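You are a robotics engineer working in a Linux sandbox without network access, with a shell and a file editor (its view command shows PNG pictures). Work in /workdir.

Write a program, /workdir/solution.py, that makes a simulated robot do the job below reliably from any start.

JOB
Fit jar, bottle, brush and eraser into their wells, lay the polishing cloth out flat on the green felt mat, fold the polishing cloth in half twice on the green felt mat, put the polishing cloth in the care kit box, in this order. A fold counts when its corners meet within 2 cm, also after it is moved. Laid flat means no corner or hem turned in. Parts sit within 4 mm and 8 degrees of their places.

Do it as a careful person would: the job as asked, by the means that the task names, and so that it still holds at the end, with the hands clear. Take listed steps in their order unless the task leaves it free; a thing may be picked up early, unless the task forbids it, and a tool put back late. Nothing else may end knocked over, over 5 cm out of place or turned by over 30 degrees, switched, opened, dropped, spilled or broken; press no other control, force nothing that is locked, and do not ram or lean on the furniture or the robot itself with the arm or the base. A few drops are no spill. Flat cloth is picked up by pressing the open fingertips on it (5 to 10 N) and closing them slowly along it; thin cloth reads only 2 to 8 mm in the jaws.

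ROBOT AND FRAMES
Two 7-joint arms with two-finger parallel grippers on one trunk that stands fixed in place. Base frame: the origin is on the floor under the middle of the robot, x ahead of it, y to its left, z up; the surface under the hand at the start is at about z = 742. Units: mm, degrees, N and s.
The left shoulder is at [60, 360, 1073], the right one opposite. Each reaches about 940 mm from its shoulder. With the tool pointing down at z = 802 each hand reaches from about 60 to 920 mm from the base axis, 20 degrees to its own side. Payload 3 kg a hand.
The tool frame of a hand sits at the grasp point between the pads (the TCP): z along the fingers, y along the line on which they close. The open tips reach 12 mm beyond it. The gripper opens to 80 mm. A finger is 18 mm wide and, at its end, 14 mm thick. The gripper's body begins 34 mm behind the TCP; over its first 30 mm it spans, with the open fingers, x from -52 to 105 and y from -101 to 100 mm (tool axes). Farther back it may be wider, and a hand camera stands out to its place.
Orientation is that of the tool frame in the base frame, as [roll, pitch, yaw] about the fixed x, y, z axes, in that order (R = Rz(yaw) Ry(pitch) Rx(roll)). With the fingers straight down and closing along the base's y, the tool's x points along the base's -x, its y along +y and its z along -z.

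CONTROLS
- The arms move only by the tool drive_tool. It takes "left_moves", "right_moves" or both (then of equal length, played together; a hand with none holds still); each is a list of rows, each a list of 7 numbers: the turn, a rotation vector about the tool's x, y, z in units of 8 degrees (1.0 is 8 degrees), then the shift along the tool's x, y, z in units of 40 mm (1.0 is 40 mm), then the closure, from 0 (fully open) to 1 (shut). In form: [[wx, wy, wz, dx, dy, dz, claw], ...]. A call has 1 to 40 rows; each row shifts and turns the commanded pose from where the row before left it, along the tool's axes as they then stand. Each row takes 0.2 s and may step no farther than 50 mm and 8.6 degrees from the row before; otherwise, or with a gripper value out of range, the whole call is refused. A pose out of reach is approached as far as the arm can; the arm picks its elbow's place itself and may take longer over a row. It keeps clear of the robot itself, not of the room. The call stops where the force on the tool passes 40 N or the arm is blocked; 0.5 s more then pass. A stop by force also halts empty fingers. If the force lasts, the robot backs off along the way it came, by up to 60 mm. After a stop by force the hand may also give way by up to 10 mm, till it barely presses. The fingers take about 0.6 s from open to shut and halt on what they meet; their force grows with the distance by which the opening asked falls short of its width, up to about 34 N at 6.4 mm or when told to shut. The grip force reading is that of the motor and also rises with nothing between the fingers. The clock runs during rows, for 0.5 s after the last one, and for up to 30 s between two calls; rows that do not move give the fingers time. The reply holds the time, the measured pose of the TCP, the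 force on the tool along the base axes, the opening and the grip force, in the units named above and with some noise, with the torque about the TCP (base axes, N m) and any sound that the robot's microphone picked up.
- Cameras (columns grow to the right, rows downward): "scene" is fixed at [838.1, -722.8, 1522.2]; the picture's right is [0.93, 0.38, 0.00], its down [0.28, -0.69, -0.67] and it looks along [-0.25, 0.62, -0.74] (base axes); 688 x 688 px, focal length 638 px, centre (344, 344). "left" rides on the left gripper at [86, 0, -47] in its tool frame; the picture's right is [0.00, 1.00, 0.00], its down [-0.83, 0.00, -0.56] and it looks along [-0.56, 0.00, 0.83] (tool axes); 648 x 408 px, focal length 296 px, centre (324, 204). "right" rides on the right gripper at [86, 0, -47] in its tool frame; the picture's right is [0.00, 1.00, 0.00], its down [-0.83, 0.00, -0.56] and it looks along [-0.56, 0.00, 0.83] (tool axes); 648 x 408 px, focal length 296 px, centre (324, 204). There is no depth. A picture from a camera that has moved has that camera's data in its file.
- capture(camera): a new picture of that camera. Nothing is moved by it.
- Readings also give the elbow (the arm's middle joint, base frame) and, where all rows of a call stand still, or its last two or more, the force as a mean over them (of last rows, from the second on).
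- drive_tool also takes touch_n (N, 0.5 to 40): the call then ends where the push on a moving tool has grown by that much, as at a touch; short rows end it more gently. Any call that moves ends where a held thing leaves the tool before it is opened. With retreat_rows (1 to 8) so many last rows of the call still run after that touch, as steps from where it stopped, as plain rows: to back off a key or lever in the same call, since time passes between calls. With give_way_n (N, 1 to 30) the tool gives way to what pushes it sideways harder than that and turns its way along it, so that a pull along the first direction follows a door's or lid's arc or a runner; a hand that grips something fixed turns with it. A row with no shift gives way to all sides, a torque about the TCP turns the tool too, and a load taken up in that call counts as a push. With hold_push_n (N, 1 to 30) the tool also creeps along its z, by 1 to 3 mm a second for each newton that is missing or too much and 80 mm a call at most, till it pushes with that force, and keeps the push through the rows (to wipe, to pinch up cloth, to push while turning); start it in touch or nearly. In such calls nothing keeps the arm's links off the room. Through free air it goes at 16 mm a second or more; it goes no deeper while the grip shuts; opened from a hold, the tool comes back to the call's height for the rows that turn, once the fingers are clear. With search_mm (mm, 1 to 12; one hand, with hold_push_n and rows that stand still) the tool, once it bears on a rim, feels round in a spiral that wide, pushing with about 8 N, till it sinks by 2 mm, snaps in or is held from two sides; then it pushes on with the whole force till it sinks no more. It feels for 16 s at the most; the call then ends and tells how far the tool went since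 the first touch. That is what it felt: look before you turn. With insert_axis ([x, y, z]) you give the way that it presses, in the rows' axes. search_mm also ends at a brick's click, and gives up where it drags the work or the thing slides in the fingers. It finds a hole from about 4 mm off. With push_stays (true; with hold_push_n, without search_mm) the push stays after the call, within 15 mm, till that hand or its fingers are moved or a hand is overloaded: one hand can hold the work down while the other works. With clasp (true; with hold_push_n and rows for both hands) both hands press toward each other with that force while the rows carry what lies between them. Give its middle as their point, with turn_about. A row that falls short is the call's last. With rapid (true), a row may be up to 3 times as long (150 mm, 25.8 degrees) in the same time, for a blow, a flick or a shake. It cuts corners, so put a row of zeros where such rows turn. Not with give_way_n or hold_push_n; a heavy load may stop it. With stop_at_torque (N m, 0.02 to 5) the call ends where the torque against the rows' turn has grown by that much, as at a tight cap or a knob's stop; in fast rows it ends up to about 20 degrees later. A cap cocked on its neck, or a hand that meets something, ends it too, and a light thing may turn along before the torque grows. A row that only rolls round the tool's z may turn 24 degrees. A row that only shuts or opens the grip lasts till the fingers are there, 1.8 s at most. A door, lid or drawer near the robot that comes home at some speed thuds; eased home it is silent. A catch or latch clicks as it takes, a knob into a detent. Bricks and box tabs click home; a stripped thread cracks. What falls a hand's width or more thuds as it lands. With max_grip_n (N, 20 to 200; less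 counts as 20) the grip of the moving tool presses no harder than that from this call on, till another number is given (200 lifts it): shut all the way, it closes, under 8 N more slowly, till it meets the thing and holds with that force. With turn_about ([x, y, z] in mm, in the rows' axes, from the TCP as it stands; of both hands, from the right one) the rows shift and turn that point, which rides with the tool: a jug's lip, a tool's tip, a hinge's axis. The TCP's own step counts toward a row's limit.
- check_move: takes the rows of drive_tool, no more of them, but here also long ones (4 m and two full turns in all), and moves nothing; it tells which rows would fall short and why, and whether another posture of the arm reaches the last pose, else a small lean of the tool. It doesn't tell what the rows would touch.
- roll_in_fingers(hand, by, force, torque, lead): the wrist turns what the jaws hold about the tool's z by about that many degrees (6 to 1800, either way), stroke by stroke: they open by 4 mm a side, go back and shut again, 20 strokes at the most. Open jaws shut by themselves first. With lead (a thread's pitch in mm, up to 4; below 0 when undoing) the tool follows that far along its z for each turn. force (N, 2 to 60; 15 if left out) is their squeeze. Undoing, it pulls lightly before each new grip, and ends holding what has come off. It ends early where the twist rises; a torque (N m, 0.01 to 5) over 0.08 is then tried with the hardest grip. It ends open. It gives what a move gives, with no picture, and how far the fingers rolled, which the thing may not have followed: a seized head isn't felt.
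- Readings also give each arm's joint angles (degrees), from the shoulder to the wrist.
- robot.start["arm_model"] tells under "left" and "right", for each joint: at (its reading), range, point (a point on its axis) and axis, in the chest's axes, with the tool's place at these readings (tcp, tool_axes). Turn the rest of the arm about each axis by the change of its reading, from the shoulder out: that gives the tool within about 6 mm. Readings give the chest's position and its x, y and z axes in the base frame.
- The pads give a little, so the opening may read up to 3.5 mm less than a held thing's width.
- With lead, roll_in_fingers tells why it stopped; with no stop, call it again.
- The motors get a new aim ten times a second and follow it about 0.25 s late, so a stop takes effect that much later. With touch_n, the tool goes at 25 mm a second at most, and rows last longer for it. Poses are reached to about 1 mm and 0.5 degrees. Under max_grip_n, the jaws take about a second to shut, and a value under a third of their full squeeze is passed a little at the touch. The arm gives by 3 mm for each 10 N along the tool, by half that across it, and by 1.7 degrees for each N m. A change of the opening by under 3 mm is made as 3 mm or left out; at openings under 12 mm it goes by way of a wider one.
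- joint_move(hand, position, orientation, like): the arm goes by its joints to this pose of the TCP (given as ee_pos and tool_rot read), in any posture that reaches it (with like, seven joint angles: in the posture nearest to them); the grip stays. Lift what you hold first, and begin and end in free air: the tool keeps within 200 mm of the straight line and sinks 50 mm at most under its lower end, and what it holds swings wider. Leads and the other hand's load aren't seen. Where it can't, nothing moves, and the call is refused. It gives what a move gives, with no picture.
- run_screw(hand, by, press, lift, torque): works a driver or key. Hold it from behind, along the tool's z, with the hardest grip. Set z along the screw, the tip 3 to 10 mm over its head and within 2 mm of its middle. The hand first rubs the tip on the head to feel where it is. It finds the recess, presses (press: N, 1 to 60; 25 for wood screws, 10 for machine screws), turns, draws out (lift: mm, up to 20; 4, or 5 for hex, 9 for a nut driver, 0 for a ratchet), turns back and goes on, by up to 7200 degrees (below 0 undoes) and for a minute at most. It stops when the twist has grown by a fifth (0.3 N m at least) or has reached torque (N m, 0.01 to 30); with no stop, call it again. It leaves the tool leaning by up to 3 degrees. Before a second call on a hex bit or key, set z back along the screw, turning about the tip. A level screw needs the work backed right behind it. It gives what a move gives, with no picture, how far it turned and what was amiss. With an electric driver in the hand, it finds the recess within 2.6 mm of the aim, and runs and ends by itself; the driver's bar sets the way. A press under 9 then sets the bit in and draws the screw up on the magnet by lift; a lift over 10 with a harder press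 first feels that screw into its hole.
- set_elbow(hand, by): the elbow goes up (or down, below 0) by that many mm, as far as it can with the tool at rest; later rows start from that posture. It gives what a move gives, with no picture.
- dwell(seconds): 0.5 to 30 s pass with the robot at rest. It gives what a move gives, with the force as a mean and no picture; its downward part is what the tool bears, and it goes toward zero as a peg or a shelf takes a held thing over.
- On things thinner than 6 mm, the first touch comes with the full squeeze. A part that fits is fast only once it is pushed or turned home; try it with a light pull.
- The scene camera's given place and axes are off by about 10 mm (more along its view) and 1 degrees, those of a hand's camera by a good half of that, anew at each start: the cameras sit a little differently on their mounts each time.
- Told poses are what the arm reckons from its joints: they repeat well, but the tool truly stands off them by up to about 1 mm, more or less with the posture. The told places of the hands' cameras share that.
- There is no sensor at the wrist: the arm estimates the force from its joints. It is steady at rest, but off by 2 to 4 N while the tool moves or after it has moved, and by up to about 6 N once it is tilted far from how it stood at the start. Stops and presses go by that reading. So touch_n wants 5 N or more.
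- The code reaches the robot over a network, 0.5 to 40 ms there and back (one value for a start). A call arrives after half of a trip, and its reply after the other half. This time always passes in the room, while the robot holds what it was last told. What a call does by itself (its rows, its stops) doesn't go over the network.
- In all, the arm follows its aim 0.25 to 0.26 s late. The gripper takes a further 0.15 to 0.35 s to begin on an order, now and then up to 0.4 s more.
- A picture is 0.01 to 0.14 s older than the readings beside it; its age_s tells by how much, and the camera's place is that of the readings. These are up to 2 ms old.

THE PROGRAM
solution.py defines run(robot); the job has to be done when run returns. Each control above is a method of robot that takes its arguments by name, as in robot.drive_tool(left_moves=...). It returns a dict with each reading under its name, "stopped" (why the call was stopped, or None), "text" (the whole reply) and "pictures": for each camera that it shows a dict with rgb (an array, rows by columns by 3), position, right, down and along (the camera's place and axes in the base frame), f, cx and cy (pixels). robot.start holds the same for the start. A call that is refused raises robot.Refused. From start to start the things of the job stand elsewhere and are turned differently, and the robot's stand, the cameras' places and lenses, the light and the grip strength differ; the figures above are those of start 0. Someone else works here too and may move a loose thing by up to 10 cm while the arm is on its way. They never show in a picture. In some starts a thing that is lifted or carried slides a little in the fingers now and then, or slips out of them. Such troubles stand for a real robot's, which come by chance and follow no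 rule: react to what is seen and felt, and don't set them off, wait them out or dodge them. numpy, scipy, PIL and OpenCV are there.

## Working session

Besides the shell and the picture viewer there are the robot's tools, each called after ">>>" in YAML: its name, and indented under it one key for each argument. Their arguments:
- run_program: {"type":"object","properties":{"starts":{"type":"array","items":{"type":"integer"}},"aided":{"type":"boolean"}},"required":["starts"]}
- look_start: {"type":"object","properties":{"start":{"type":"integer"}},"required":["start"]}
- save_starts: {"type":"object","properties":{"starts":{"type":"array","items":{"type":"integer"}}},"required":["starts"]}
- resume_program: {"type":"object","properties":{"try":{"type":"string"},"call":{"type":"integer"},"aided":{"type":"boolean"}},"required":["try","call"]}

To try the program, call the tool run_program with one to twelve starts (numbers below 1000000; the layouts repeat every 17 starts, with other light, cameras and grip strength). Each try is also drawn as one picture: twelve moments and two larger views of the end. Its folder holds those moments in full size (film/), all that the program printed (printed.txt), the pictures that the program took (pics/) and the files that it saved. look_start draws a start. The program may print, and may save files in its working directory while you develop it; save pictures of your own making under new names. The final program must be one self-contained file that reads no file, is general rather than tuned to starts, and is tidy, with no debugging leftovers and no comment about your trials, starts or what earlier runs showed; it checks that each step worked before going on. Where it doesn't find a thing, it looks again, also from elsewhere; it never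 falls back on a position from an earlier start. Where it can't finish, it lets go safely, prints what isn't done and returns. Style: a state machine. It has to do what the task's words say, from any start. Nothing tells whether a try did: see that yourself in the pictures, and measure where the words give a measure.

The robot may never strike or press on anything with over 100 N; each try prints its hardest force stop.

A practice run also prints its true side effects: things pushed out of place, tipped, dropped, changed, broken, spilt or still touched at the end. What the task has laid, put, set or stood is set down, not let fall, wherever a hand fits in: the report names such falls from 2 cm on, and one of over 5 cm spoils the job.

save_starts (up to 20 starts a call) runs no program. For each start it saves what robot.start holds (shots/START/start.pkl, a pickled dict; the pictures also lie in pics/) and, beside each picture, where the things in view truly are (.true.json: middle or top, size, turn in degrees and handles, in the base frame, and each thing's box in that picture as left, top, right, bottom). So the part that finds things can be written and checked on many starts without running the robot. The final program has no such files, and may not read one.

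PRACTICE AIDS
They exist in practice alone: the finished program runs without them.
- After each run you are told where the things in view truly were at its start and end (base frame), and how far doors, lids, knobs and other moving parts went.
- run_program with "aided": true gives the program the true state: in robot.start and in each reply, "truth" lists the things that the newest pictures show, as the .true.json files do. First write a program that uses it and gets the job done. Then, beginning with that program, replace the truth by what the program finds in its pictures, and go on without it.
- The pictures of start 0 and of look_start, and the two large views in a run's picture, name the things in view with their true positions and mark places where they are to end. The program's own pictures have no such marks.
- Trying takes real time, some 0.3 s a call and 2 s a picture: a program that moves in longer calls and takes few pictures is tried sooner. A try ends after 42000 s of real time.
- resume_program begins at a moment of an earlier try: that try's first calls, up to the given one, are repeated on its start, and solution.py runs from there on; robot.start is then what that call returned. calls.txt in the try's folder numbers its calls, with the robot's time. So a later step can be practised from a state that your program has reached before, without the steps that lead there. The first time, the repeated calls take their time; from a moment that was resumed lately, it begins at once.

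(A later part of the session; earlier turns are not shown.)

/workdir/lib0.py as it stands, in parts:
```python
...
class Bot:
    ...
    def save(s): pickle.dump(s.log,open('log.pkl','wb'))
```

```bash
cd /workdir && python3 - <<'E'
from PIL import Image, ImageDraw
d='runs/172_start2003/pics/'
names='169_left 188_left 193_right 205_left 211_right 234_left 238_left 239_right 257_left 269_left 275_right 285_left 289_left 290_right 308_left 320_left'.split()
def sheet(names,out):
    W,H=486,306
    im=Image.new('RGB',(W*4,H*((len(names)+3)//4)))
    for i,n in enumerate(names):
        p=Image.open(d+n+'.png').convert('RGB').resize((W,H))
        ImageDraw.Draw(p).text((4,4),n,fill=(255,255,0))
        im.paste(p,((i%4)*W,(i//4)*H))
    im.save(out)
sheet(names,'v_a.png')
sheet('325_right 336_left 339_left 361_left 373_left 384_left 388_left 406_left 417_left 433_left 446_left 461_left 481_left 497_right 515_right 528_right'.split(),'v_b.png')
E
sed -n 1381,1940p solution.py
```

```text
def part_area():
    return lattice(np.arange(-300, 240, 5), np.arange(-450, 450, 5), (0,))


# ---------------------------------------------------------------------------
# The cloth
# ---------------------------------------------------------------------------

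HALF = CLOTH_SIDE / 2
CLOTH_GRIP_N = 20
PINCH_GAP = 57
GATHERED_GAP = 22
SCOOPED_GAP = 16
SCOOP_REACH = 47
NEAT_SCOOP = {"left": (4.6, 9.0), "right": (3.0, SCOOPED_GAP)}
JOG_DISTANCE = 70
TRAY_CORNER = vec(-TRAY_SIZE[0], TRAY_SIZE[1]) / 2
BUNCH_ASIDE = -40
AHEAD, LEFT, BACK, RIGHT = 0.0, 90.0, 180.0, -90.0
SIDE = {"left": 1, "right": -1}
PRESSING_HAND = np.vstack([HAND_BODY, finger_points(FULL_OPENING)])
CLOTH_STEPS = ("lay the cloth flat", "fold it once", "fold it a second time", "put it in the box")
DRAW_Z = 808.0
DRAW_PATH = ((-115, 180), (-110, 103), (-70, 33), (-5, -10), (58, -55))
TRAIL = 115.0
DRAW_LEAD = 14.0

# How far the fingertips are aimed below the face of flat cloth; the arm gives, with about 2 N for each mm.
STROKE_DEPTH = 5.0
SLIDE_DEPTH = 3.3
PINCH_DEPTH = 4.4
SCOOP_DEPTH = {"left": 6.6, "right": 4.4}
SWEEP_DEPTH = 1.5
PAT_DEPTH = -1.1

# The ways of both hands with the cloth: how far along (the second fold's as a share of its way) and how high.
CORNER_LIFT = ((0, 800), (0, 825), (15, 792), (30, 766), (-30, 762))
FIRST_LIFT = ((0, 800), (0, 830), (-50, 900))
FIRST_LAY = ((-20, 880), (40, 830), (100, 785), (130, 763))
SECOND_LIFT = ((0.04, 792),)
SECOND_LAY = {"left": ((0.19, 812), (0.35, 827), (0.47, 827), (0.61, 822), (0.8, 796), (0.93, 777), (1, 766)),
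              "right": ((0.19, 820), (0.35, 843), (0.47, 847), (0.61, 841), (0.8, 816), (0.93, 785), (1, 766))}


def own(value, hand):
    """A hand's own share of a value that is given either for each hand or for both alike."""
    return value[hand] if isinstance(value, dict) else value


def touching(pose):
    """The pose at the height where the fingertips just meet flat cloth."""
    return at_height(pose, MAT_Z + TIP_LENGTH + 2.5 + pose[4] / 10)


def handiest(spot, z, yaw):
    """The hand and upright pose, at yaw or half a turn from it, that reach a spot with the most to spare."""
    choices = [(hand, vec(*spot, z, wrap(yaw) + flip, 0, 0)) for hand, flip in product(HANDS, (0, -180, 180))]
    return max(choices, key=lambda choice: min(reach_margin(*choice), 40))


def drawn_apart(poses):
    """Poses high over those of both hands, with more room between them."""
    back = vec(*80 * heading(poses["right"][3]), 0, 0, 0, 0)
    return {"left": at_height(poses["left"], TRAVEL_Z), "right": at_height(poses["right"], TRAVEL_Z) - back}


class ClothWork(PartStates):
    """Looking at the cloth, sliding it and pinching it."""

    cloth = None

    @property
    def home(self):
        """Where the cloth's middle should be for folding."""
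        return vec(self.mat.origin[0] - MAT_SIZE[0] / 2 + HALF + 14, 100)

    @property
    def strip_home(self):
        """Where the middle of the once folded cloth should be for the second fold."""
        return self.home + (-82, 28)

    @property
    def tray(self):
        return self.box @ Frame.upright(*TRAY_CENTRE, 0, 0)

    @property
    def stroke_ends(self):
        """How far to the right and to the left the fingers can draw the cloth."""
        return {RIGHT: self.box.origin[1] + BOX_SIZE[1] / 2 + 75, LEFT: self.mat.origin[1] + 365}

    def see_cloth(self, level=MAT_Z + 2):
        """Looks from above, from one place after another, till the cloth's whole rim has been seen."""
        target = self.cloth.centre if self.cloth else self.mat((0, 270, 0))[:2]
        views = []
        for turn, elsewhere in ((0, (0, 0)), (40, (0, 300)), (-40, (-60, -300)), (0, (-250, 0)), (70, (0, 0))):
            views.append(self.unscreened(self.look_at(target - (40, 0), 1030, turn)))
            cloth = Silhouette(views, self.mat.origin, level)
            if cloth.whole:
                self.cloth = cloth
                return cloth
            target = (cloth.centre + cloth.cut.mean(axis=0)) / 2 if cloth.found else self.mat((*elsewhere, 0))[:2]
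        raise GiveUp("the cloth was not found")

    def cloth_stayed(self, hand, slack):
        return self.cloth.stayed(self.unscreened(self.look(hand)), slack)

    def hover(self, poses, height, **options):
        """Takes the hands to that height over the cloth. Returns why they stopped, or None."""
        return self.arms.move({hand: [raised(touching(pose), height)] for hand, pose in poses.items()}, **options)

    def bear_down(self, poses, depth, step=15):
        """Presses the fingertips on the cloth, by one depth or by one for each hand. Returns the aims."""
        self.hover(poses, 3, step=step, rest=0)
        pressed = {hand: raised(touching(pose), -own(depth, hand)) for hand, pose in poses.items()}
        self.arms.move({hand: [pose] for hand, pose in pressed.items()}, step=3)
        return pressed

    def plan_slide(self, start, end):
        """The hand and poses that get farthest along a slide; start and end are x, y and the hand's yaw."""
        fence = Obstacle(self.mat @ Frame.upright(0, MAT_SIZE[1] / 2 + 115, 0, 0), (500, 100), 0, TRAVEL_Z)
        obstacles, choices = self.obstacles() + [fence], []
        for hand, flip, pitch in product(HANDS, (-180, 0, 180), (0, 10, 18)):
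            poses = [touching(vec(x, y, 0, yaw + flip, pitch, 0)) for x, y, yaw in np.linspace(start, end, 21)]
            margins = [min(reach_margin(hand, pose), 3 * clearance(Frame.of_tool(pose)(PRESSING_HAND), obstacles) - 15)
                       for pose in poses]
            count = next((k for k, margin in enumerate(margins) if margin < 0), len(poses))
            if count > 1:
                twist = abs(poses[count // 2][3] - bearing(poses[count // 2][:2] - SHOULDERS[hand][:2]))
                merit = count - pitch / 20 + min(40, *margins[:count]) / 40 - twist / 400
                choices.append((merit, hand, poses[0], poses[count - 1]))
        return max(choices, key=lambda choice: choice[0])[1:] if choices else None

    def slide_cloth(self, start, end, depth=SLIDE_DEPTH):
        """Slides the cloth under the open fingertips, if it still lies where it did."""
        plan, arms = self.plan_slide(start, end), self.arms
        if plan is None:
            return
        hand, first, last = plan
        self.bring(hand, at_height(first, TRAVEL_Z))
        if not self.cloth_stayed(hand, 20):
            return
        arms.go(hand, raised(first, 45), rest=0)
        height = self.bear_down({hand: first}, depth)[hand][2]
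        arms.go(hand, at_height(last, height), step=25, turn=5, rest=0)
        arms.go(hand, raised(arms.aim[hand], 50), step=30, rest=0)
        self.cloth.centre = self.cloth.centre + (last - first)[:2] * 0.8

    def stroke(self, way, aside):
        """Draws the cloth along the mat by its leading edge; what trails behind unrolls on the felt."""
        cloth = self.cloth
        point, facing = cloth.edge(way + cloth.yaw, aside)
        point = point - heading(facing) * 18
        end = vec(point[0] + self.home[0] - cloth.centre[0], self.stroke_ends[way], way)
        self.slide_cloth(vec(*point, facing), end, STROKE_DEPTH)

    def work_fingers(self, poses, goal, drift=(0, 0)):
        """Takes the fingers of pressed hands slowly to an opening; the hands drift by so much for each mm of it."""
        arms, first = self.arms, max(map(self.arms.opening, poses))

        def paths(gaps):
            return {hand: [pose + (first - gap) * vec(*drift, 0, 0, 0, 0) for gap in gaps] for hand, pose in poses.items()}

        for _ in range(8):
            now = max(map(arms.opening, poses), key=lambda opening: abs(opening - goal))
            if abs(now - goal) < 3:
                break
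            gaps = np.linspace(now, goal, 1 + round(abs(now - goal) / 5))[1:]
            if arms.play(paths(gaps), dict.fromkeys(poses, gaps), max_grip_n=200):
                arms.move(paths([max(map(arms.opening, poses))]), gaps={hand: arms.opening(hand) for hand in poses})

    def shut_on_cloth(self, poses, height, force=CLOTH_GRIP_N):
        """Takes the pressure off the mat, with the hands at that height over the cloth, and shuts the fingers."""
        for _ in range(3):
            if not self.hover(poses, height, step=4):
                break
        for _ in range(4):
            stopped = self.arms.set_gap(dict.fromkeys(poses, 0), max_grip_n=force)
            if not stopped and all(self.arms.opening(hand) < 10 for hand in poses):
                break

    def spread_out(self, poses, gap, depth, drift=(0, 0)):
        """Opens the fingers while they press lightly, which spreads a ridge or a curl flat, and lifts them off."""
        self.work_fingers(self.bear_down(poses, depth), gap, drift)
        self.lift_off(poses)

    def pinch(self, poses):
        """Gathers a ridge of cloth in each hand. Returns whether all hold one; if not, the cloth is spread again."""
        self.work_fingers(self.bear_down(poses, PINCH_DEPTH), GATHERED_GAP)
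        self.shut_on_cloth(poses, 1.5)
        if self.holding_cloth(poses):
            return True
        self.unpinch(poses)
        return False

    def unpinch(self, poses):
        self.arms.set_gap(dict.fromkeys(poses, GATHERED_GAP))
        self.spread_out(poses, PINCH_GAP, PINCH_DEPTH)

    def lift_off(self, hands=HANDS):
        self.arms.move({hand: [raised(self.arms.aim[hand], 45)] for hand in hands}, step=15, rest=0)

    def part_hands(self):
        self.arms.move({hand: [pose] for hand, pose in drawn_apart(self.arms.aim).items()}, rest=0)

    def holding_cloth(self, hands):
        """Whether each of the hands has two layers or more between its fingers."""
        return all(1.6 < self.arms.opening(hand) < 10 for hand in hands)

    def bring_both(self, poses, gap):
        """Brings both hands to their poses over the cloth, if it still lies where it did. Returns whether it does."""
        self.arms.travel(drawn_apart(poses), dict.fromkeys(HANDS, gap))
        stayed = all(self.cloth_stayed(hand, 13) for hand in HANDS)
        if stayed:
            self.arms.move({hand: [pose] for hand, pose in poses.items()}, step=30)
        return stayed

    def carry_cloth(self, poses, way, rows, **options):
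        """Moves the hands from their poses along way, to the lengths and heights in rows, or in each hand's rows."""
        self.arms.move({hand: [vec(*pose[:2] + way * along, z, *pose[3:5], 0) for along, z in own(rows, hand)]
                        for hand, pose in poses.items()}, **options)

    def sweep_corner(self, corner, direction):
        """Pins the cloth with one finger and strokes it toward a corner with the other, which flattens a pucker."""
        arms, gaps, roll = self.arms, np.linspace(6, FULL_OPENING, 16), 3.5
        poses = [raised(touching(vec(*corner + (reach - 112) * heading(direction), 0, direction + 90, 0, -roll)),
                        reach * math.sin(math.radians(roll)) - SWEEP_DEPTH) for reach in gaps / 2 + 7]
        self.bring("right", at_height(poses[0], TRAVEL_Z), gaps[0])
        if not self.cloth_stayed("right", 10):
            return
        arms.go("right", raised(poses[0], 40), rest=0)
        arms.go("right", raised(poses[0], 4.5), step=15, rest=0)
        arms.go("right", poses[0], step=3)
        arms.play({"right": poses[1:]}, {"right": gaps[1:]}, max_grip_n=200)
        self.lift_off(["right"])

    def square_corner(self, direction):
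        """Closes the fingers on the mat across the open corner, which pushes back the layers that stand out."""
        arms, (spot, width) = self.arms, self.cloth.behind_corner(direction, 11)
        hand, pose = handiest(spot, MAT_Z + TIP_LENGTH, direction)
        wide = min(FULL_OPENING, width + 14)
        if hand_clearance(raised(pose, 5), wide, self.obstacles()) < 1:
            return
        self.bring(hand, at_height(pose, 850), wide)
        if not self.cloth_stayed(hand, 8):
            return
        low = raised(pose, -1.2)
        arms.go(hand, raised(pose, 30), step=30, rest=0)
        arms.go(hand, raised(pose, 5), step=12, rest=0)
        arms.go(hand, low, step=3)
        for gap in (40, 30, 20):
            self.work_fingers({hand: low}, gap)
            arms.set_gap({hand: wide}, rows=2)
        arms.go(hand, raised(pose, 60), step=25, rest=0)


class ClothStates(ClothWork):
    """The states that smooth the cloth, fold it and put it away. Each returns the next state."""

    creased = False
    swept_at = None
    strokes = 0
    scoops = 0
    jogs = 0
    steps_done = 0

    def study_cloth(self):
        cloth = self.see_cloth()
        self.steps_done = int(cloth.flat)
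        if not cloth.spread:
            return self.smooth_cloth
        if np.any(np.abs(cloth.centre - self.home) > (15, 30)) or abs(cloth.yaw) > 8:
            return self.centre_cloth
        return self.fold_once if cloth.flat else self.free_corner

    def smooth_cloth(self):
        cloth = self.cloth
        way = RIGHT if cloth.centre[1] > sum(self.stroke_ends.values()) / 2 else LEFT
        bunched = cloth.share < 0.5
        self.stroke(way, BUNCH_ASIDE if bunched and way == RIGHT else (0, 0, 70, 70, -70, -70)[self.strokes % 6])
        self.strokes += 1
        return self.study_cloth

    def free_corner(self):
        """Lifts the cloth near a corner that is tucked in till the tuck drops open, and lays the corner down trailing."""
        cloth = self.cloth
        corner = cloth.worst_corner()[1]
        way = LEFT if corner[1] < cloth.centre[1] else RIGHT
        hand, pose = handiest(corner + 100 * unit(cloth.centre - corner), TRAVEL_Z, cloth.yaw)
        poses = {hand: pose}
        if reach_margin(hand, touching(pose)) < 0 or hand_clearance(raised(touching(pose), 5), PINCH_GAP, self.obstacles()) < 1:
            return self.smooth_cloth
        self.bring(hand, pose, PINCH_GAP)
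        if self.cloth_stayed(hand, 13) and self.pinch(poses):
            self.carry_cloth(poses, heading(way), CORNER_LIFT, step=15)
            self.unpinch({hand: self.arms.aim[hand]})
        return self.study_cloth

    def centre_cloth(self):
        """Draws the flat cloth to where it is folded, by the edge that leads on the way there."""
        cloth = self.cloth
        way = 90 * round(bearing(self.home - cloth.centre) / 90)
        reach = 70 if way == AHEAD else HALF - 25
        self.slide_cloth(vec(*cloth.centre + heading(way + cloth.yaw) * reach, way + cloth.yaw),
                         vec(*self.home + heading(way) * reach, way))
        return self.study_cloth

    def fold_once(self):
        """Pinches the middle line, lifts it till the halves hang together, and lays them down toward the robot."""
        arms = self.arms
        near_left, near_right, far_right, far_left = self.cloth.corners(self.cloth.yaw)
        left, right = (near_left + far_left) / 2, (near_right + far_right) / 2
        yaw = bearing(right - left)
        inward = heading(yaw + RIGHT)
        poses = {"left": vec(*left + 35 * heading(yaw), MAT_Z + 45, yaw, 0, 0),
                 "right": vec(*right - 35 * heading(yaw), MAT_Z + 45, yaw + 180, 0, 0)}
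        if not self.bring_both(poses, PINCH_GAP):
            return self.study_cloth
        if not self.pinch(poses):
            self.part_hands()
            return self.study_cloth
        self.carry_cloth(poses, inward, FIRST_LIFT, step=22, rest=2)
        self.carry_cloth(poses, inward, FIRST_LAY, step=15, rest=0)
        arms.set_gap(dict.fromkeys(HANDS, 24))
        self.lift_off()
        self.part_hands()
        self.cloth.centre, self.creased = self.cloth.centre + 70 * inward, False
        return self.place_strip

    def place_strip(self):
        """Slides the once folded cloth to where both hands reach all along it."""
        cloth = self.see_cloth()
        if not cloth.folded(1):
            return self.smooth_strip if self.creased else self.study_cloth
        self.steps_done = 2
        ahead, left = cloth.centre - self.strip_home
        within_reach = all(reach_margin(hand, touching(pose)) > 2 for hand, pose in self.scoop_poses().items())
        if within_reach and abs(cloth.yaw) < 4 and -8 < ahead < 45 and -50 < left < 15:
            return self.fold_twice if self.creased else self.press_crease
        self.slide_cloth(vec(*cloth.centre, cloth.yaw), vec(*self.strip_home, 0))
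        return self.place_strip

    def mend_corner(self, limit, beyond=0):
        """Sweeps the near right corner out, once after each fold, if it is drawn in by over limit. Returns whether it was."""
        direction = self.cloth.yaw - 135
        corner = self.cloth.square_tip(direction)
        if self.swept_at == self.steps_done or np.linalg.norm(self.cloth.rim - corner, axis=1).min() < limit:
            return False
        self.swept_at = self.steps_done
        self.sweep_corner(corner + beyond * heading(direction), direction)
        return True

    def press_crease(self):
        """Presses the middle of the first fold flat, at a slant at first; left round, it would buckle in the second fold."""
        if self.mend_corner(8, 10):
            return self.place_strip
        cloth, inward = self.cloth, vec(*heading(self.cloth.yaw), 0, 0, 0, 0)
        poses = [vec(*cloth.edge(cloth.yaw + BACK, aside, 50)[0], 850, cloth.yaw, 0, 0) + 11 * inward for aside in (-50, -25, 25, 50)]
        self.bring("right", poses[0], 36)
        if self.cloth_stayed("right", 10):
            for pose, slant in zip(poses, (15, 0, 0, 0)):
                self.hover({"right": pose + slant * inward}, 25, step=25, rest=0)
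                self.bear_down({"right": pose}, SLIDE_DEPTH, step=8)
                self.hover({"right": pose}, 25, step=15, rest=0)
            self.creased = True
        return self.place_strip

    def smooth_strip(self):
        """Draws the once folded cloth out by one end and back by the other, which takes out the ridges of a failed grip."""
        for way, beyond in ((RIGHT, 80), (LEFT, -15)):
            cloth = self.see_cloth()
            grip = cloth.edge(cloth.yaw + way)[0] - 18 * heading(cloth.yaw + way)
            goal = self.strip_home + (8, 0) + (HALF - 18 + beyond) * heading(way)
            self.slide_cloth(vec(*grip, cloth.yaw + way), vec(*goal, way), STROKE_DEPTH)
        return self.place_strip

    def scoop_poses(self):
        """Both hands back to back at the strip's right end, each with one finger on the cloth and one on the mat."""
        cloth, poses = self.cloth, {}
        inward, open_side = heading(cloth.yaw + LEFT), cloth.edge(cloth.yaw, -100, 60)[0]
        for hand, inset, pitch, turn in (("left", 24, 15, -180), ("right", 134, 20, 0)):
            hem = cloth.edge(cloth.yaw + RIGHT, 35 * SIDE[hand], 50)[0]
            spot = open_side - inset * heading(cloth.yaw) + inward * ((hem - open_side) @ inward + SCOOP_REACH - PINCH_GAP / 2)
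            poses[hand] = vec(*spot, MAT_Z + 45, cloth.yaw + turn, pitch, -3.5 * SIDE[hand])
        return poses

    def layer_left_lying(self, pinched):
        """Whether cloth still lies on the mat where the left hand has lifted the strip's end."""
        spots = Frame.upright(*pinched[:2], MAT_Z + 2, self.cloth.yaw)(lattice(np.arange(-20, 10, 2), np.arange(-28, -15, 2), (0,)))
        view = self.look("left")
        pixels = view.project(spots)
        shown = view.lookup(view.clear, pixels)
        return np.sum(view.lookup(redness(view), pixels)[shown] > 0.07) > 0.12 * shown.sum()

    def scooped_neatly(self, pinched):
        """Whether each hand holds the layers of the strip's end and no more. After some tries more is let pass."""
        self.scoops += 1
        slack = 0.4 * np.clip(self.scoops - 4, 0, 4)
        return (all(low - slack < self.arms.opening(hand) < high + slack for hand, (low, high) in NEAT_SCOOP.items())
                and not self.layer_left_lying(pinched))

    def fold_twice(self):
        """Scoops up both layers at the strip's right end and lays them on its left end."""
        cloth, arms, poses = self.cloth, self.arms, self.scoop_poses()
        inward = heading(cloth.yaw + LEFT)
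        if not self.bring_both(poses, PINCH_GAP):
            return self.place_strip
        self.work_fingers(self.bear_down(poses, SCOOP_DEPTH), SCOOPED_GAP, inward / 2)
        held = {hand: pose + vec(*inward * (PINCH_GAP - 12) / 2, 0, 0, 0, 0) for hand, pose in poses.items()}
        self.shut_on_cloth(held, 0)
        way = inward * ((cloth.edge(cloth.yaw + LEFT)[0] - (held["left"] + held["right"])[:2] / 2) @ inward - 43)
        self.carry_cloth(held, way, SECOND_LIFT, step=18)
        if not self.scooped_neatly(held["left"]):
            self.hover(held, 4, step=15)
            self.work_fingers(dict(arms.aim), PINCH_GAP, inward / 2)
            self.lift_off()
            self.part_hands()
            return self.smooth_strip
        self.carry_cloth(held, way, SECOND_LAY, step=18)
        self.work_fingers(dict(arms.aim), 50, -inward / 2)
        self.lift_off()
        pats = {hand: pose * (1, 1, 1, 1, 1, 0) + vec(*way - 25 * inward, 0, 0, 0, 0) for hand, pose in held.items()}
        arms.move({hand: [at_height(pose, MAT_Z + 60)] for hand, pose in pats.items()}, step=25, gaps=dict.fromkeys(HANDS, 6))
        self.spread_out(pats, 60, PAT_DEPTH, -inward / 2)
        self.part_hands()
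        cloth.centre = cloth.centre + 85 * inward
        return self.place_packet

    def place_packet(self):
        """Slides the twice folded cloth to where the way into the box begins."""
        cloth, start = self.see_cloth(MAT_Z + 6), self.tray((-5, 320, 0))[:2]
        if cloth.folded(1):
            return self.place_strip
        if not cloth.folded(2):
            raise GiveUp("the second fold is not neat")
        self.steps_done = 3
        if np.all(np.abs(cloth.centre - start) < (15, 30)) and abs(cloth.yaw) < 10:
            return self.square_packet
        self.slide_cloth(vec(*cloth.centre, cloth.yaw), vec(*start, 0))
        return self.place_packet

    def square_packet(self):
        """Flattens the corner where the creases meet, if it is drawn in, and lines up the layers at the open corner."""
        if self.mend_corner(18):
            return self.place_packet
        self.square_corner(self.cloth.yaw + 45)
        return self.take_packet

    def take_packet(self):
        """Shuts the fingers across the corner where the two creases meet."""
        arms, cloth = self.arms, self.see_cloth(MAT_Z + 6)
        _, tip, _, far = cloth.corners(cloth.yaw)
        pose = touching(vec(*tip + 18 * unit(far - tip), 0, bearing(far - tip), 0, 0))
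        self.bring("right", at_height(pose, TRAVEL_Z))
        if not self.cloth_stayed("right", 10):
            return self.place_packet
        arms.go("right", raised(pose, 35), rest=0)
        self.work_fingers(self.bear_down({"right": pose}, SLIDE_DEPTH), GATHERED_GAP)
        self.shut_on_cloth({"right": pose}, -0.5, 200)
        if self.holding_cloth(["right"]):
            return self.stow_packet
        arms.go("right", raised(pose, 50), gap=FULL_OPENING)
        return self.take_packet

    def stow_packet(self):
        """Draws the folded cloth over the box's wall. Its layers stay in line as long as it trails and never hangs."""
        arms = self.arms
        start = arms.aim["right"]
        tail, poses = start[:2] + TRAIL * heading(start[3]), [at_height(start, 785)]
        stops = [start[:2], *self.tray(np.insert(DRAW_PATH, 2, 0, axis=1))[:, :2]]
        for point in np.vstack([np.linspace(first, last, 2 + int(np.linalg.norm(last - first) / 14))[1:] for first, last in zip(stops, stops[1:])]):
            tail = point + TRAIL * unit(tail - point)
            lead = np.interp(self.tray.inverse()((*point, 0))[1], (30, 110), (DRAW_LEAD, 0))
            pose = vec(*point, DRAW_Z, bearing(tail - point) + lead, -15, 0)
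            poses.append(raised(pose, max(0.0, 10 - hand_clearance(pose, 0, self.obstacles()))))
        arms.go("right", *poses, step=16, rest=2)
        arms.set_gap({"right": 36})
        clear = arms.aim["right"] + vec(*-25 * heading(poses[-1][3]), 35, 0, 0, 0)
        arms.go("right", clear, raised(clear, 40), step=15)
        return self.check_packet

    def check_packet(self):
        """Sees whether the folded cloth lies in the tray, with its open corner in the tray's corner."""
        view = self.look_at(self.tray((-20, 0, 0)), 1000)
        self.check_box(view)
        cloth = Silhouette([self.unscreened(view)], self.mat.origin, TRAY_FLOOR + 6)
        rim = self.tray.inverse()(np.insert(cloth.rim, 2, 0, axis=1))[:, :2]
        if not cloth.found or np.abs(rim.mean(axis=0)).max() > TRAY_SIZE[0] / 2:
            return self.place_packet
        self.cloth = cloth
        if self.jogs < 2 and np.linalg.norm(rim - TRAY_CORNER, axis=1).min() > 12:
            return self.jog_packet
        if not cloth.folded(2) or np.any(np.abs(rim) > np.abs(TRAY_CORNER) + 15):
            raise GiveUp("the cloth does not lie neatly in the box")
        self.steps_done = 4
        return self.check_parts

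    def jog_packet(self):
        """Slides the folded cloth into a corner of the tray, whose walls push back the layers that stand out."""
        arms, cloth = self.arms, self.cloth
        middle = np.clip(self.tray.inverse()((*cloth.centre, 0))[:2], -35, 35)
        goal = TRAY_CORNER - JOG_DISTANCE * np.sign(TRAY_CORNER)
        first, last = (vec(*self.tray((*spot, 0))[:2] + 20 * heading(yaw - 45), TRAY_FLOOR + TIP_LENGTH + 3, yaw - 45, 0, 0)
                       for spot, yaw in ((middle, cloth.yaw), (goal, self.box.yaw)))
        *_, first = last, *takewhile(lambda pose: hand_clearance(pose, 60, self.obstacles()) > 1, np.linspace(last, first, 9))
        self.bring("right", at_height(first, TRAVEL_Z), 60)
        if self.cloth_stayed("right", 25):
            arms.go("right", raised(first, 12), step=25, rest=0)
            arms.go("right", first, step=4)
            arms.go("right", last, step=8, rest=2)
            arms.go("right", raised(last, 15), raised(last, 60), step=15, rest=0)
            self.jogs += 1
        return self.check_packet

    def check_parts(self):
        """Sees, from as many sides as it takes, that every part still sits in its well."""
        doubtful = PARTS
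        for turn in (0, 70, 140, -60):
            view = self.look_at(self.box((100, 0, 0)), 905, turn)
            self.check_box(view)
            doubtful = [part for part in doubtful if not self.sits_in_well(part, [view])]
            if not doubtful:
                break
        self.seated = [part for part in PARTS if part not in doubtful]
        return None


class Job(ClothStates):
    """Runs the states one after another, each a limited number of times."""

    VISITS = 14

    def run(self, state):
        visits = Counter()
        try:
            while state:
                visits[state.__name__, self.part] += 1
                if visits[state.__name__, self.part] > self.VISITS and state != self.choose_part:
                    raise GiveUp(f"{state.__name__} does not succeed")
                state = state()
        except Exception as reason:
            print(f"Stopped: {reason}.")
        undone = [f"fit the {part.name}" for part in PARTS if part not in self.seated] + [*CLOTH_STEPS[self.steps_done:]]
        print("Not done: " + ", ".join(undone) + "." if undone else "Done.")
        with suppress(self.robot.Refused):
            self.withdraw()

    def withdraw(self):
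        """Sets down whatever a hand still holds, and takes both hands clear."""
        arms = self.arms
        for hand in HANDS:
            if arms.gap[hand] == 0 and arms.opening(hand) > 1:
                arms.go(hand, at_height(arms.aim[hand], MAT_Z + 20), step=5, touch_n=6)
                arms.set_gap({hand: min(FULL_OPENING, arms.opening(hand) + 20)})
        arms.travel(PARK, dict.fromkeys(HANDS, FULL_OPENING))


def run(robot):
    job = Job(robot)
    job.run(job.survey)
```

View /workdir/v_a.png

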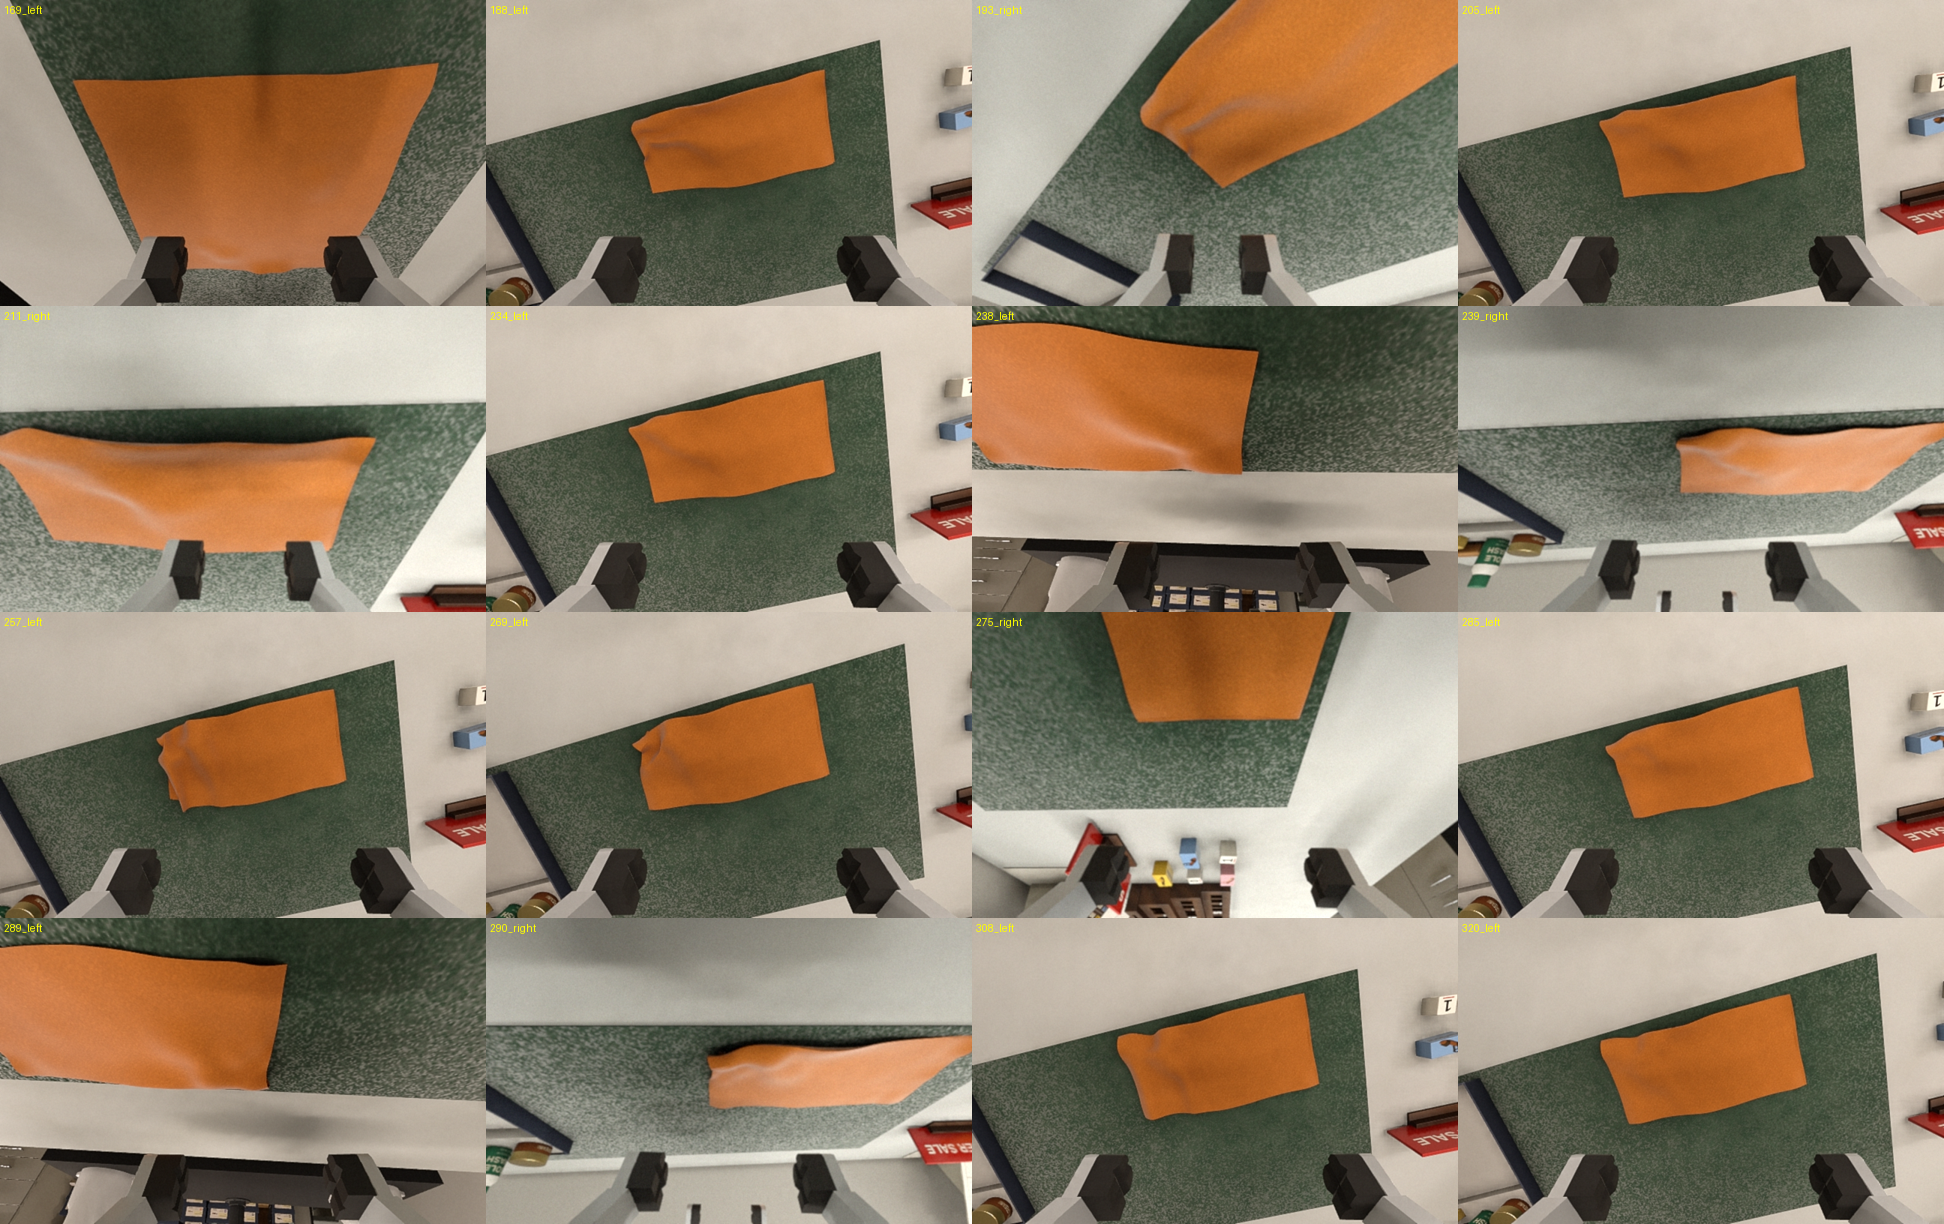

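View /workdir/v_b.png

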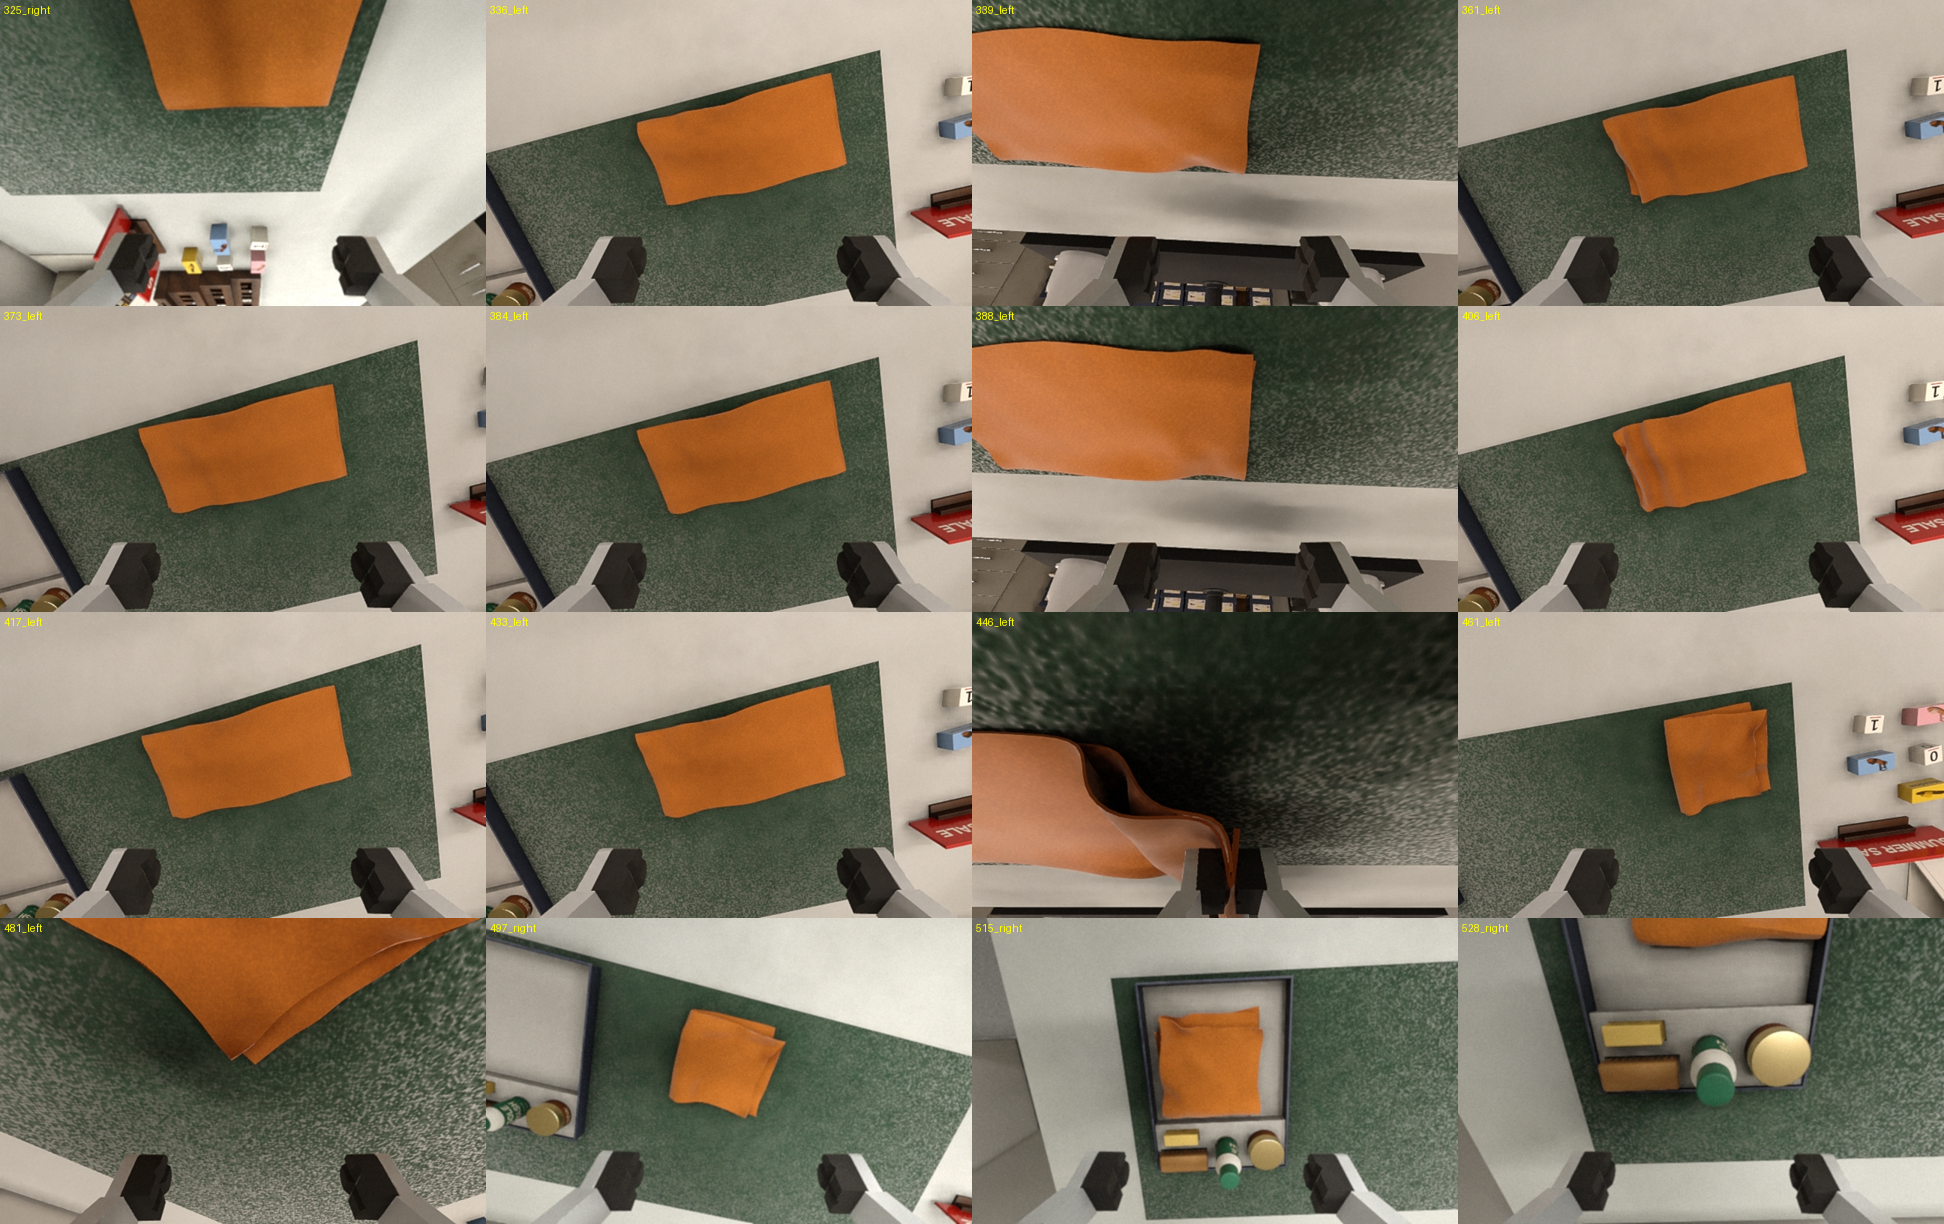

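```bash
cd /workdir && sed -n 470,556p solution.py && sed -n 890,1005p solution.py && ls *.py *.sh *.txt | tr '\n' ' ' && cat runs/172_start2003/pics/497_right.json && cat all.sh
```

```text
# Pictures
# ---------------------------------------------------------------------------

ORANGE, YELLOW, GREEN, PALE, DARK, FELT, GLARE = (1 << bit for bit in range(7))


class Camera:
    """What has been learnt about a hand camera: its white, and how it sits on its mount."""

    def __init__(self):
        self.white = None
        self.mount = Frame.upright(0, 0, 0, 0)

    def balance(self, views):
        """Takes the pale table for white; its tint comes from what is not overexposed."""
        pixels = np.vstack([view.rgb[::3, ::3].reshape(-1, 3) for view in views]).astype(float)
        rough = np.median(pixels[pixels.min(axis=1) >= np.percentile(pixels.min(axis=1), 80)], axis=0)
        pale = pixels[(pixels / rough).min(axis=1) > 0.75 * (pixels / rough).max(axis=1)]
        level = np.percentile(pale.mean(axis=1), 85)
        pale = pale[pale.max(axis=1) < 250]
        tint = np.median(pale[pale.sum(axis=1) >= np.percentile(pale.sum(axis=1), 90)], axis=0)
        self.white = tint / tint.mean() * (level if level < 250 else 290)


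class View:
    """One picture of a hand camera, with the tool's frame and opening at that moment."""

    def __init__(self, camera, picture, tool, opening):
        self.camera, self.tool = camera, tool
        self.screens = list(tool(finger_points(opening)).reshape(2, -1, 3))
        self.rgb = picture["rgb"]
        self.told = Frame(picture["position"], np.array([picture[k] for k in ("right", "down", "along")]).T)
        self.focal, self.centre = picture["f"], vec(picture["cx"] - 0.5, picture["cy"] - 0.5)

    @property
    def frame(self):
        return self.told @ self.camera.mount

    def project(self, points, frame=None):
        local = (frame or self.frame).inverse()(points)
        return local[..., :2] / np.maximum(local[..., 2:], 1.0) * self.focal + self.centre

    def ground(self, pixels, z):
        """Where the rays through pixels meet the level z."""
        rays = np.insert((pixels - self.centre) / self.focal, 2, 1.0, axis=-1) @ self.frame.axes.T
        return self.frame.origin + rays * (z - self.frame.origin[2]) / np.minimum(rays[..., 2:], -0.05)

    @cached_property
    def colours(self):
        return cv2.GaussianBlur((self.rgb / self.camera.white).astype(np.float32), (0, 0), 0.7)

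    @cached_property
    def classes(self):
        hue, saturation, value = cv2.split(cv2.cvtColor(cv2.GaussianBlur(self.colours, (0, 0), 1.0), cv2.COLOR_RGB2HSV))
        strong = (saturation > 0.27) & (value > 0.1)
        return (ORANGE * (strong & (hue < 36)) + YELLOW * (strong & (hue > 35) & (hue < 75))
                + GREEN * (strong & (hue > 146) & (hue < 175)) + PALE * ((saturation < 0.15) & (value > 0.5))
                + GLARE * ((value > 1.2) | (self.rgb.max(axis=2) > 250)) + DARK * (value < 0.3)
                + FELT * ((hue > 75) & (hue < 175) & (value < 0.72) & (saturation > 0.03)))

    def behind(self, *screens):
        """The same picture, less what further convex bodies (given by their points) hide."""
        view = copy(self)
        view.screens = self.screens + list(screens)
        return view

    @property
    def clear(self):
        """The part of the picture that the fingers and other screens leave free."""
        mask = np.ones(self.rgb.shape[:2], np.uint8)
        for screen in self.screens:
            if self.frame.inverse()(screen)[:, 2].min() > 5:
                cv2.fillConvexPoly(mask, cv2.convexHull(self.project(screen).astype(np.int32)), 0)
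        return cv2.erode(mask, np.ones((9, 9)), borderValue=0) > 0

    def lookup(self, image, pixels):
        column = np.clip(pixels[..., 0] + 0.5, 0, image.shape[1] - 1).astype(int)
        row = np.clip(pixels[..., 1] + 0.5, 0, image.shape[0] - 1).astype(int)
        return image[row, column]


# ---------------------------------------------------------------------------
# Finding things by their colours
# ---------------------------------------------------------------------------


@dataclass

CLOTH_SIDE = 302.0


def redness(view):
    red, green, blue = cv2.split(view.colours)
    return np.minimum(red - green, 3 * (green - blue)) / (red + green + 0.05)


class Silhouette:
    """The cloth from above: the largest patch of ground that is orange in every view that shows it."""

    def __init__(self, views, centre, level=MAT_Z + 2):
        origin = np.round(centre[:2]) - (400, 560)
        ground = lattice(origin[0] + np.arange(800), origin[1] + np.arange(1120), (level,)).reshape(1120, 800, 3)
        seen, bare = np.zeros((2, *ground.shape[:2]), bool)
        for view in views:
            pixels = view.project(ground).astype(np.float32)
            shown = view.lookup(view.clear, pixels)
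            seen |= shown
            bare |= shown & (cv2.remap(redness(view), pixels, None, cv2.INTER_LINEAR) < 0.07)
        mask = cv2.morphologyEx((seen & ~bare).astype(np.uint8), cv2.MORPH_OPEN, np.ones((3, 3)))
        contours = cv2.findContours(mask, cv2.RETR_EXTERNAL, cv2.CHAIN_APPROX_NONE)[0]
        contour = max(contours, key=cv2.contourArea, default=np.zeros((1, 1, 2), np.int32))
        inside = cv2.fillPoly(np.zeros_like(mask), [contour], 1)
        self.level = level
        self.rim = contour[:, 0] + origin
        self.points = ground[inside > 0][:, :2]
        self.centre = self.points.mean(axis=0)
        self.share = len(self.points) / CLOTH_SIDE ** 2
        hidden = ndimage.binary_dilation(~seen, iterations=3)[contour[:, 0, 1], contour[:, 0, 0]]
        self.cut = self.rim[hidden]

    @property
    def found(self):
        return self.share > 0.08

    @property
    def whole(self):
        return self.found and len(self.cut) < 15

    @property
    def yaw(self):
        """The turn of the smallest rectangle round it, between -45 and 45 degrees."""
        return wrap(cv2.minAreaRect(self.rim.astype(np.float32))[2], 90)

    def extent(self, direction):
        return np.ptp(self.rim @ heading(direction))

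    def edge(self, direction, aside=0.0, length=110.0):
        """The middle and the outward bearing of a stretch of the rim that faces in direction."""
        out, left = heading(direction), heading(direction + 90)
        local = (self.rim - self.centre) @ np.c_[left, out] - (aside, 0)
        stations = np.arange(-length / 2, length / 2 + 1, 5)
        depths = [local[np.abs(local[:, 0] - station) < 2, 1].max(initial=-np.inf) for station in stations]
        met = np.isfinite(depths)
        slope, depth = np.polyfit(stations[met], np.array(depths)[met], 1)
        return self.centre + left * aside + out * depth, direction - math.degrees(math.atan(slope))

    def corners(self, yaw):
        """Its outermost points: near left, near right, far right and far left."""
        return np.array([self.rim[np.argmax(self.rim @ heading(yaw + turn))] for turn in (135, 225, 315, 45)])

    def square_tip(self, direction):
        """The corner of the rectangle round it that faces in direction."""
        return sum(out * (self.rim @ out).max() for out in (heading(direction - 45), heading(direction + 45)))

    def behind_corner(self, direction, depth):
        """The point that far behind the corner that faces in direction, and the cloth's width a little behind that."""
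        out, side = heading(direction), heading(direction + 90)
        level = (self.rim @ out).max() - depth
        across = self.rim[np.abs(self.rim @ out - level + 9) < 1.5] @ side
        return out * level + side * (across.max() + across.min()) / 2, np.ptp(across)

    def worst_corner(self):
        """Of the points where its edges would meet, the one farthest off the rim: how far, the point, its bearing."""
        found = []
        for direction in self.yaw + np.arange(0, 360, 90):
            (first, facing), (second, turned_facing) = self.edge(direction, 80, 60), self.edge(direction + 90, -80, 60)
            normals = np.array([heading(facing), heading(turned_facing)])
            point = np.linalg.lstsq(normals, np.sum(normals * (first, second), axis=1), rcond=None)[0]
            found.append((np.linalg.norm(self.rim - point, axis=1).min(), point, direction + 45))
        return max(found, key=lambda corner: corner[0])

    @property
    def spread(self):
        return self.share > 0.985

    @property
    def flat(self):
        return self.spread and self.worst_corner()[0] < 7

    def folded(self, times):
        """Whether it has the outline of a cloth folded in half so many times."""
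        short, long = sorted(self.extent(self.yaw + turn) for turn in (0, 90))
        if times == 1:
            return 0.47 < self.share < 0.59 and short < 172 and 285 < long < 328
        return 0.22 < self.share < 0.34 and long < 190

    def stayed(self, view, slack):
        """Whether a later picture still shows cloth all over it, but for slack along the rim."""
        points = self.points[::23]
        points = points[[cv2.pointPolygonTest(self.rim.astype(np.float32), point.tolist(), True) > slack for point in points]]
        pixels = view.project(np.insert(points, 2, self.level, axis=1))
        shown = view.lookup(view.clear, pixels)
        return np.sum(view.lookup(redness(view), pixels)[shown] < 0.07) < 8 + 0.01 * shown.sum()


# ---------------------------------------------------------------------------
# The job
# ---------------------------------------------------------------------------

OTHER = {"left": "right", "right": "left"}
SURE = 0.55
PART_GRIP_N = 30

all.sh at.py build.py cp1.py cz.py dev.py dev_drop.py devjob.py dry.py e1.py e2.py e3.py e4.py ed.py f1.py f1s.py f1t.py f2t.py fa.py fs.py g2.py geo.py gr.py hs.py keep_108.py keep_172.py lay.py lib0.py lp.py m_cloth.py m_fabric.py m_head.py m_job.py m_main.py m_motion.py m_plan.py m_things.py m_vision.py mont.py mp.py ms.py mz.py nt.py off.py old_cloth1.txt old_cloth10.txt old_cloth11.txt old_cloth12.txt old_cloth13.txt old_cloth14.txt old_cloth15.txt old_cloth2.txt old_cloth3.txt old_cloth4.txt old_cloth5.txt old_cloth6.txt old_cloth7.txt old_cloth8.txt old_cloth9.txt old_job9.txt ov.py pc.py pk.py pk2.py pl1.py pt.py pu.py pv.py pz.py rect.py rep.py rt.py s1.py s2.py sc.py sil.py sk.py sk2.py sk3.py sm.py sm1.py sn.py so.py solution.py sp.py sq.py st.py sv.py t1.py t10.py t11.py t12.py t13.py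 t14.py t15.py t16.py t17.py t18.py t19.py t2.py t20.py t3.py t4.py t5.py t6.py t7.py t8.py t9.py t_plan.py tf.py tl.py tl2.py tp.py tr.py tv.py tv2.py tv3.py tv4.py tx.py v2.sh vw.py wb.py x1.py x10.py x11.py x12.py x13.py x14.py x15.py x16.py x17.py x18.py x19.py x2.py x20.py x21.py x22.py x23.py x24.py x25.py x26.py x27.py x28.py x29.py x3.py x30.py x31.py x4.py x5.py x6.py x7.py x8.py x9.py xlib.py zm.py zs.py zz.py {"position": [537.6, -111.3, 1103.9], "right": [-0.231, 0.9729, 0.0023], "down": [0.9426, 0.2231, 0.2484], "along": [0.2411, 0.0595, -0.9687], "f": 296.0, "cx": 324.0, "cy": 204.0, "age_s": 0.088}python3 rep.py $1_ && python3 lay.py $1_; grep -o "missing.*" runs/$1_*/trace.txt | sed "s/runs.$1_start//;s/.trace.txt//;s/missing//;s/ share//" | tr '\n' ';'
```

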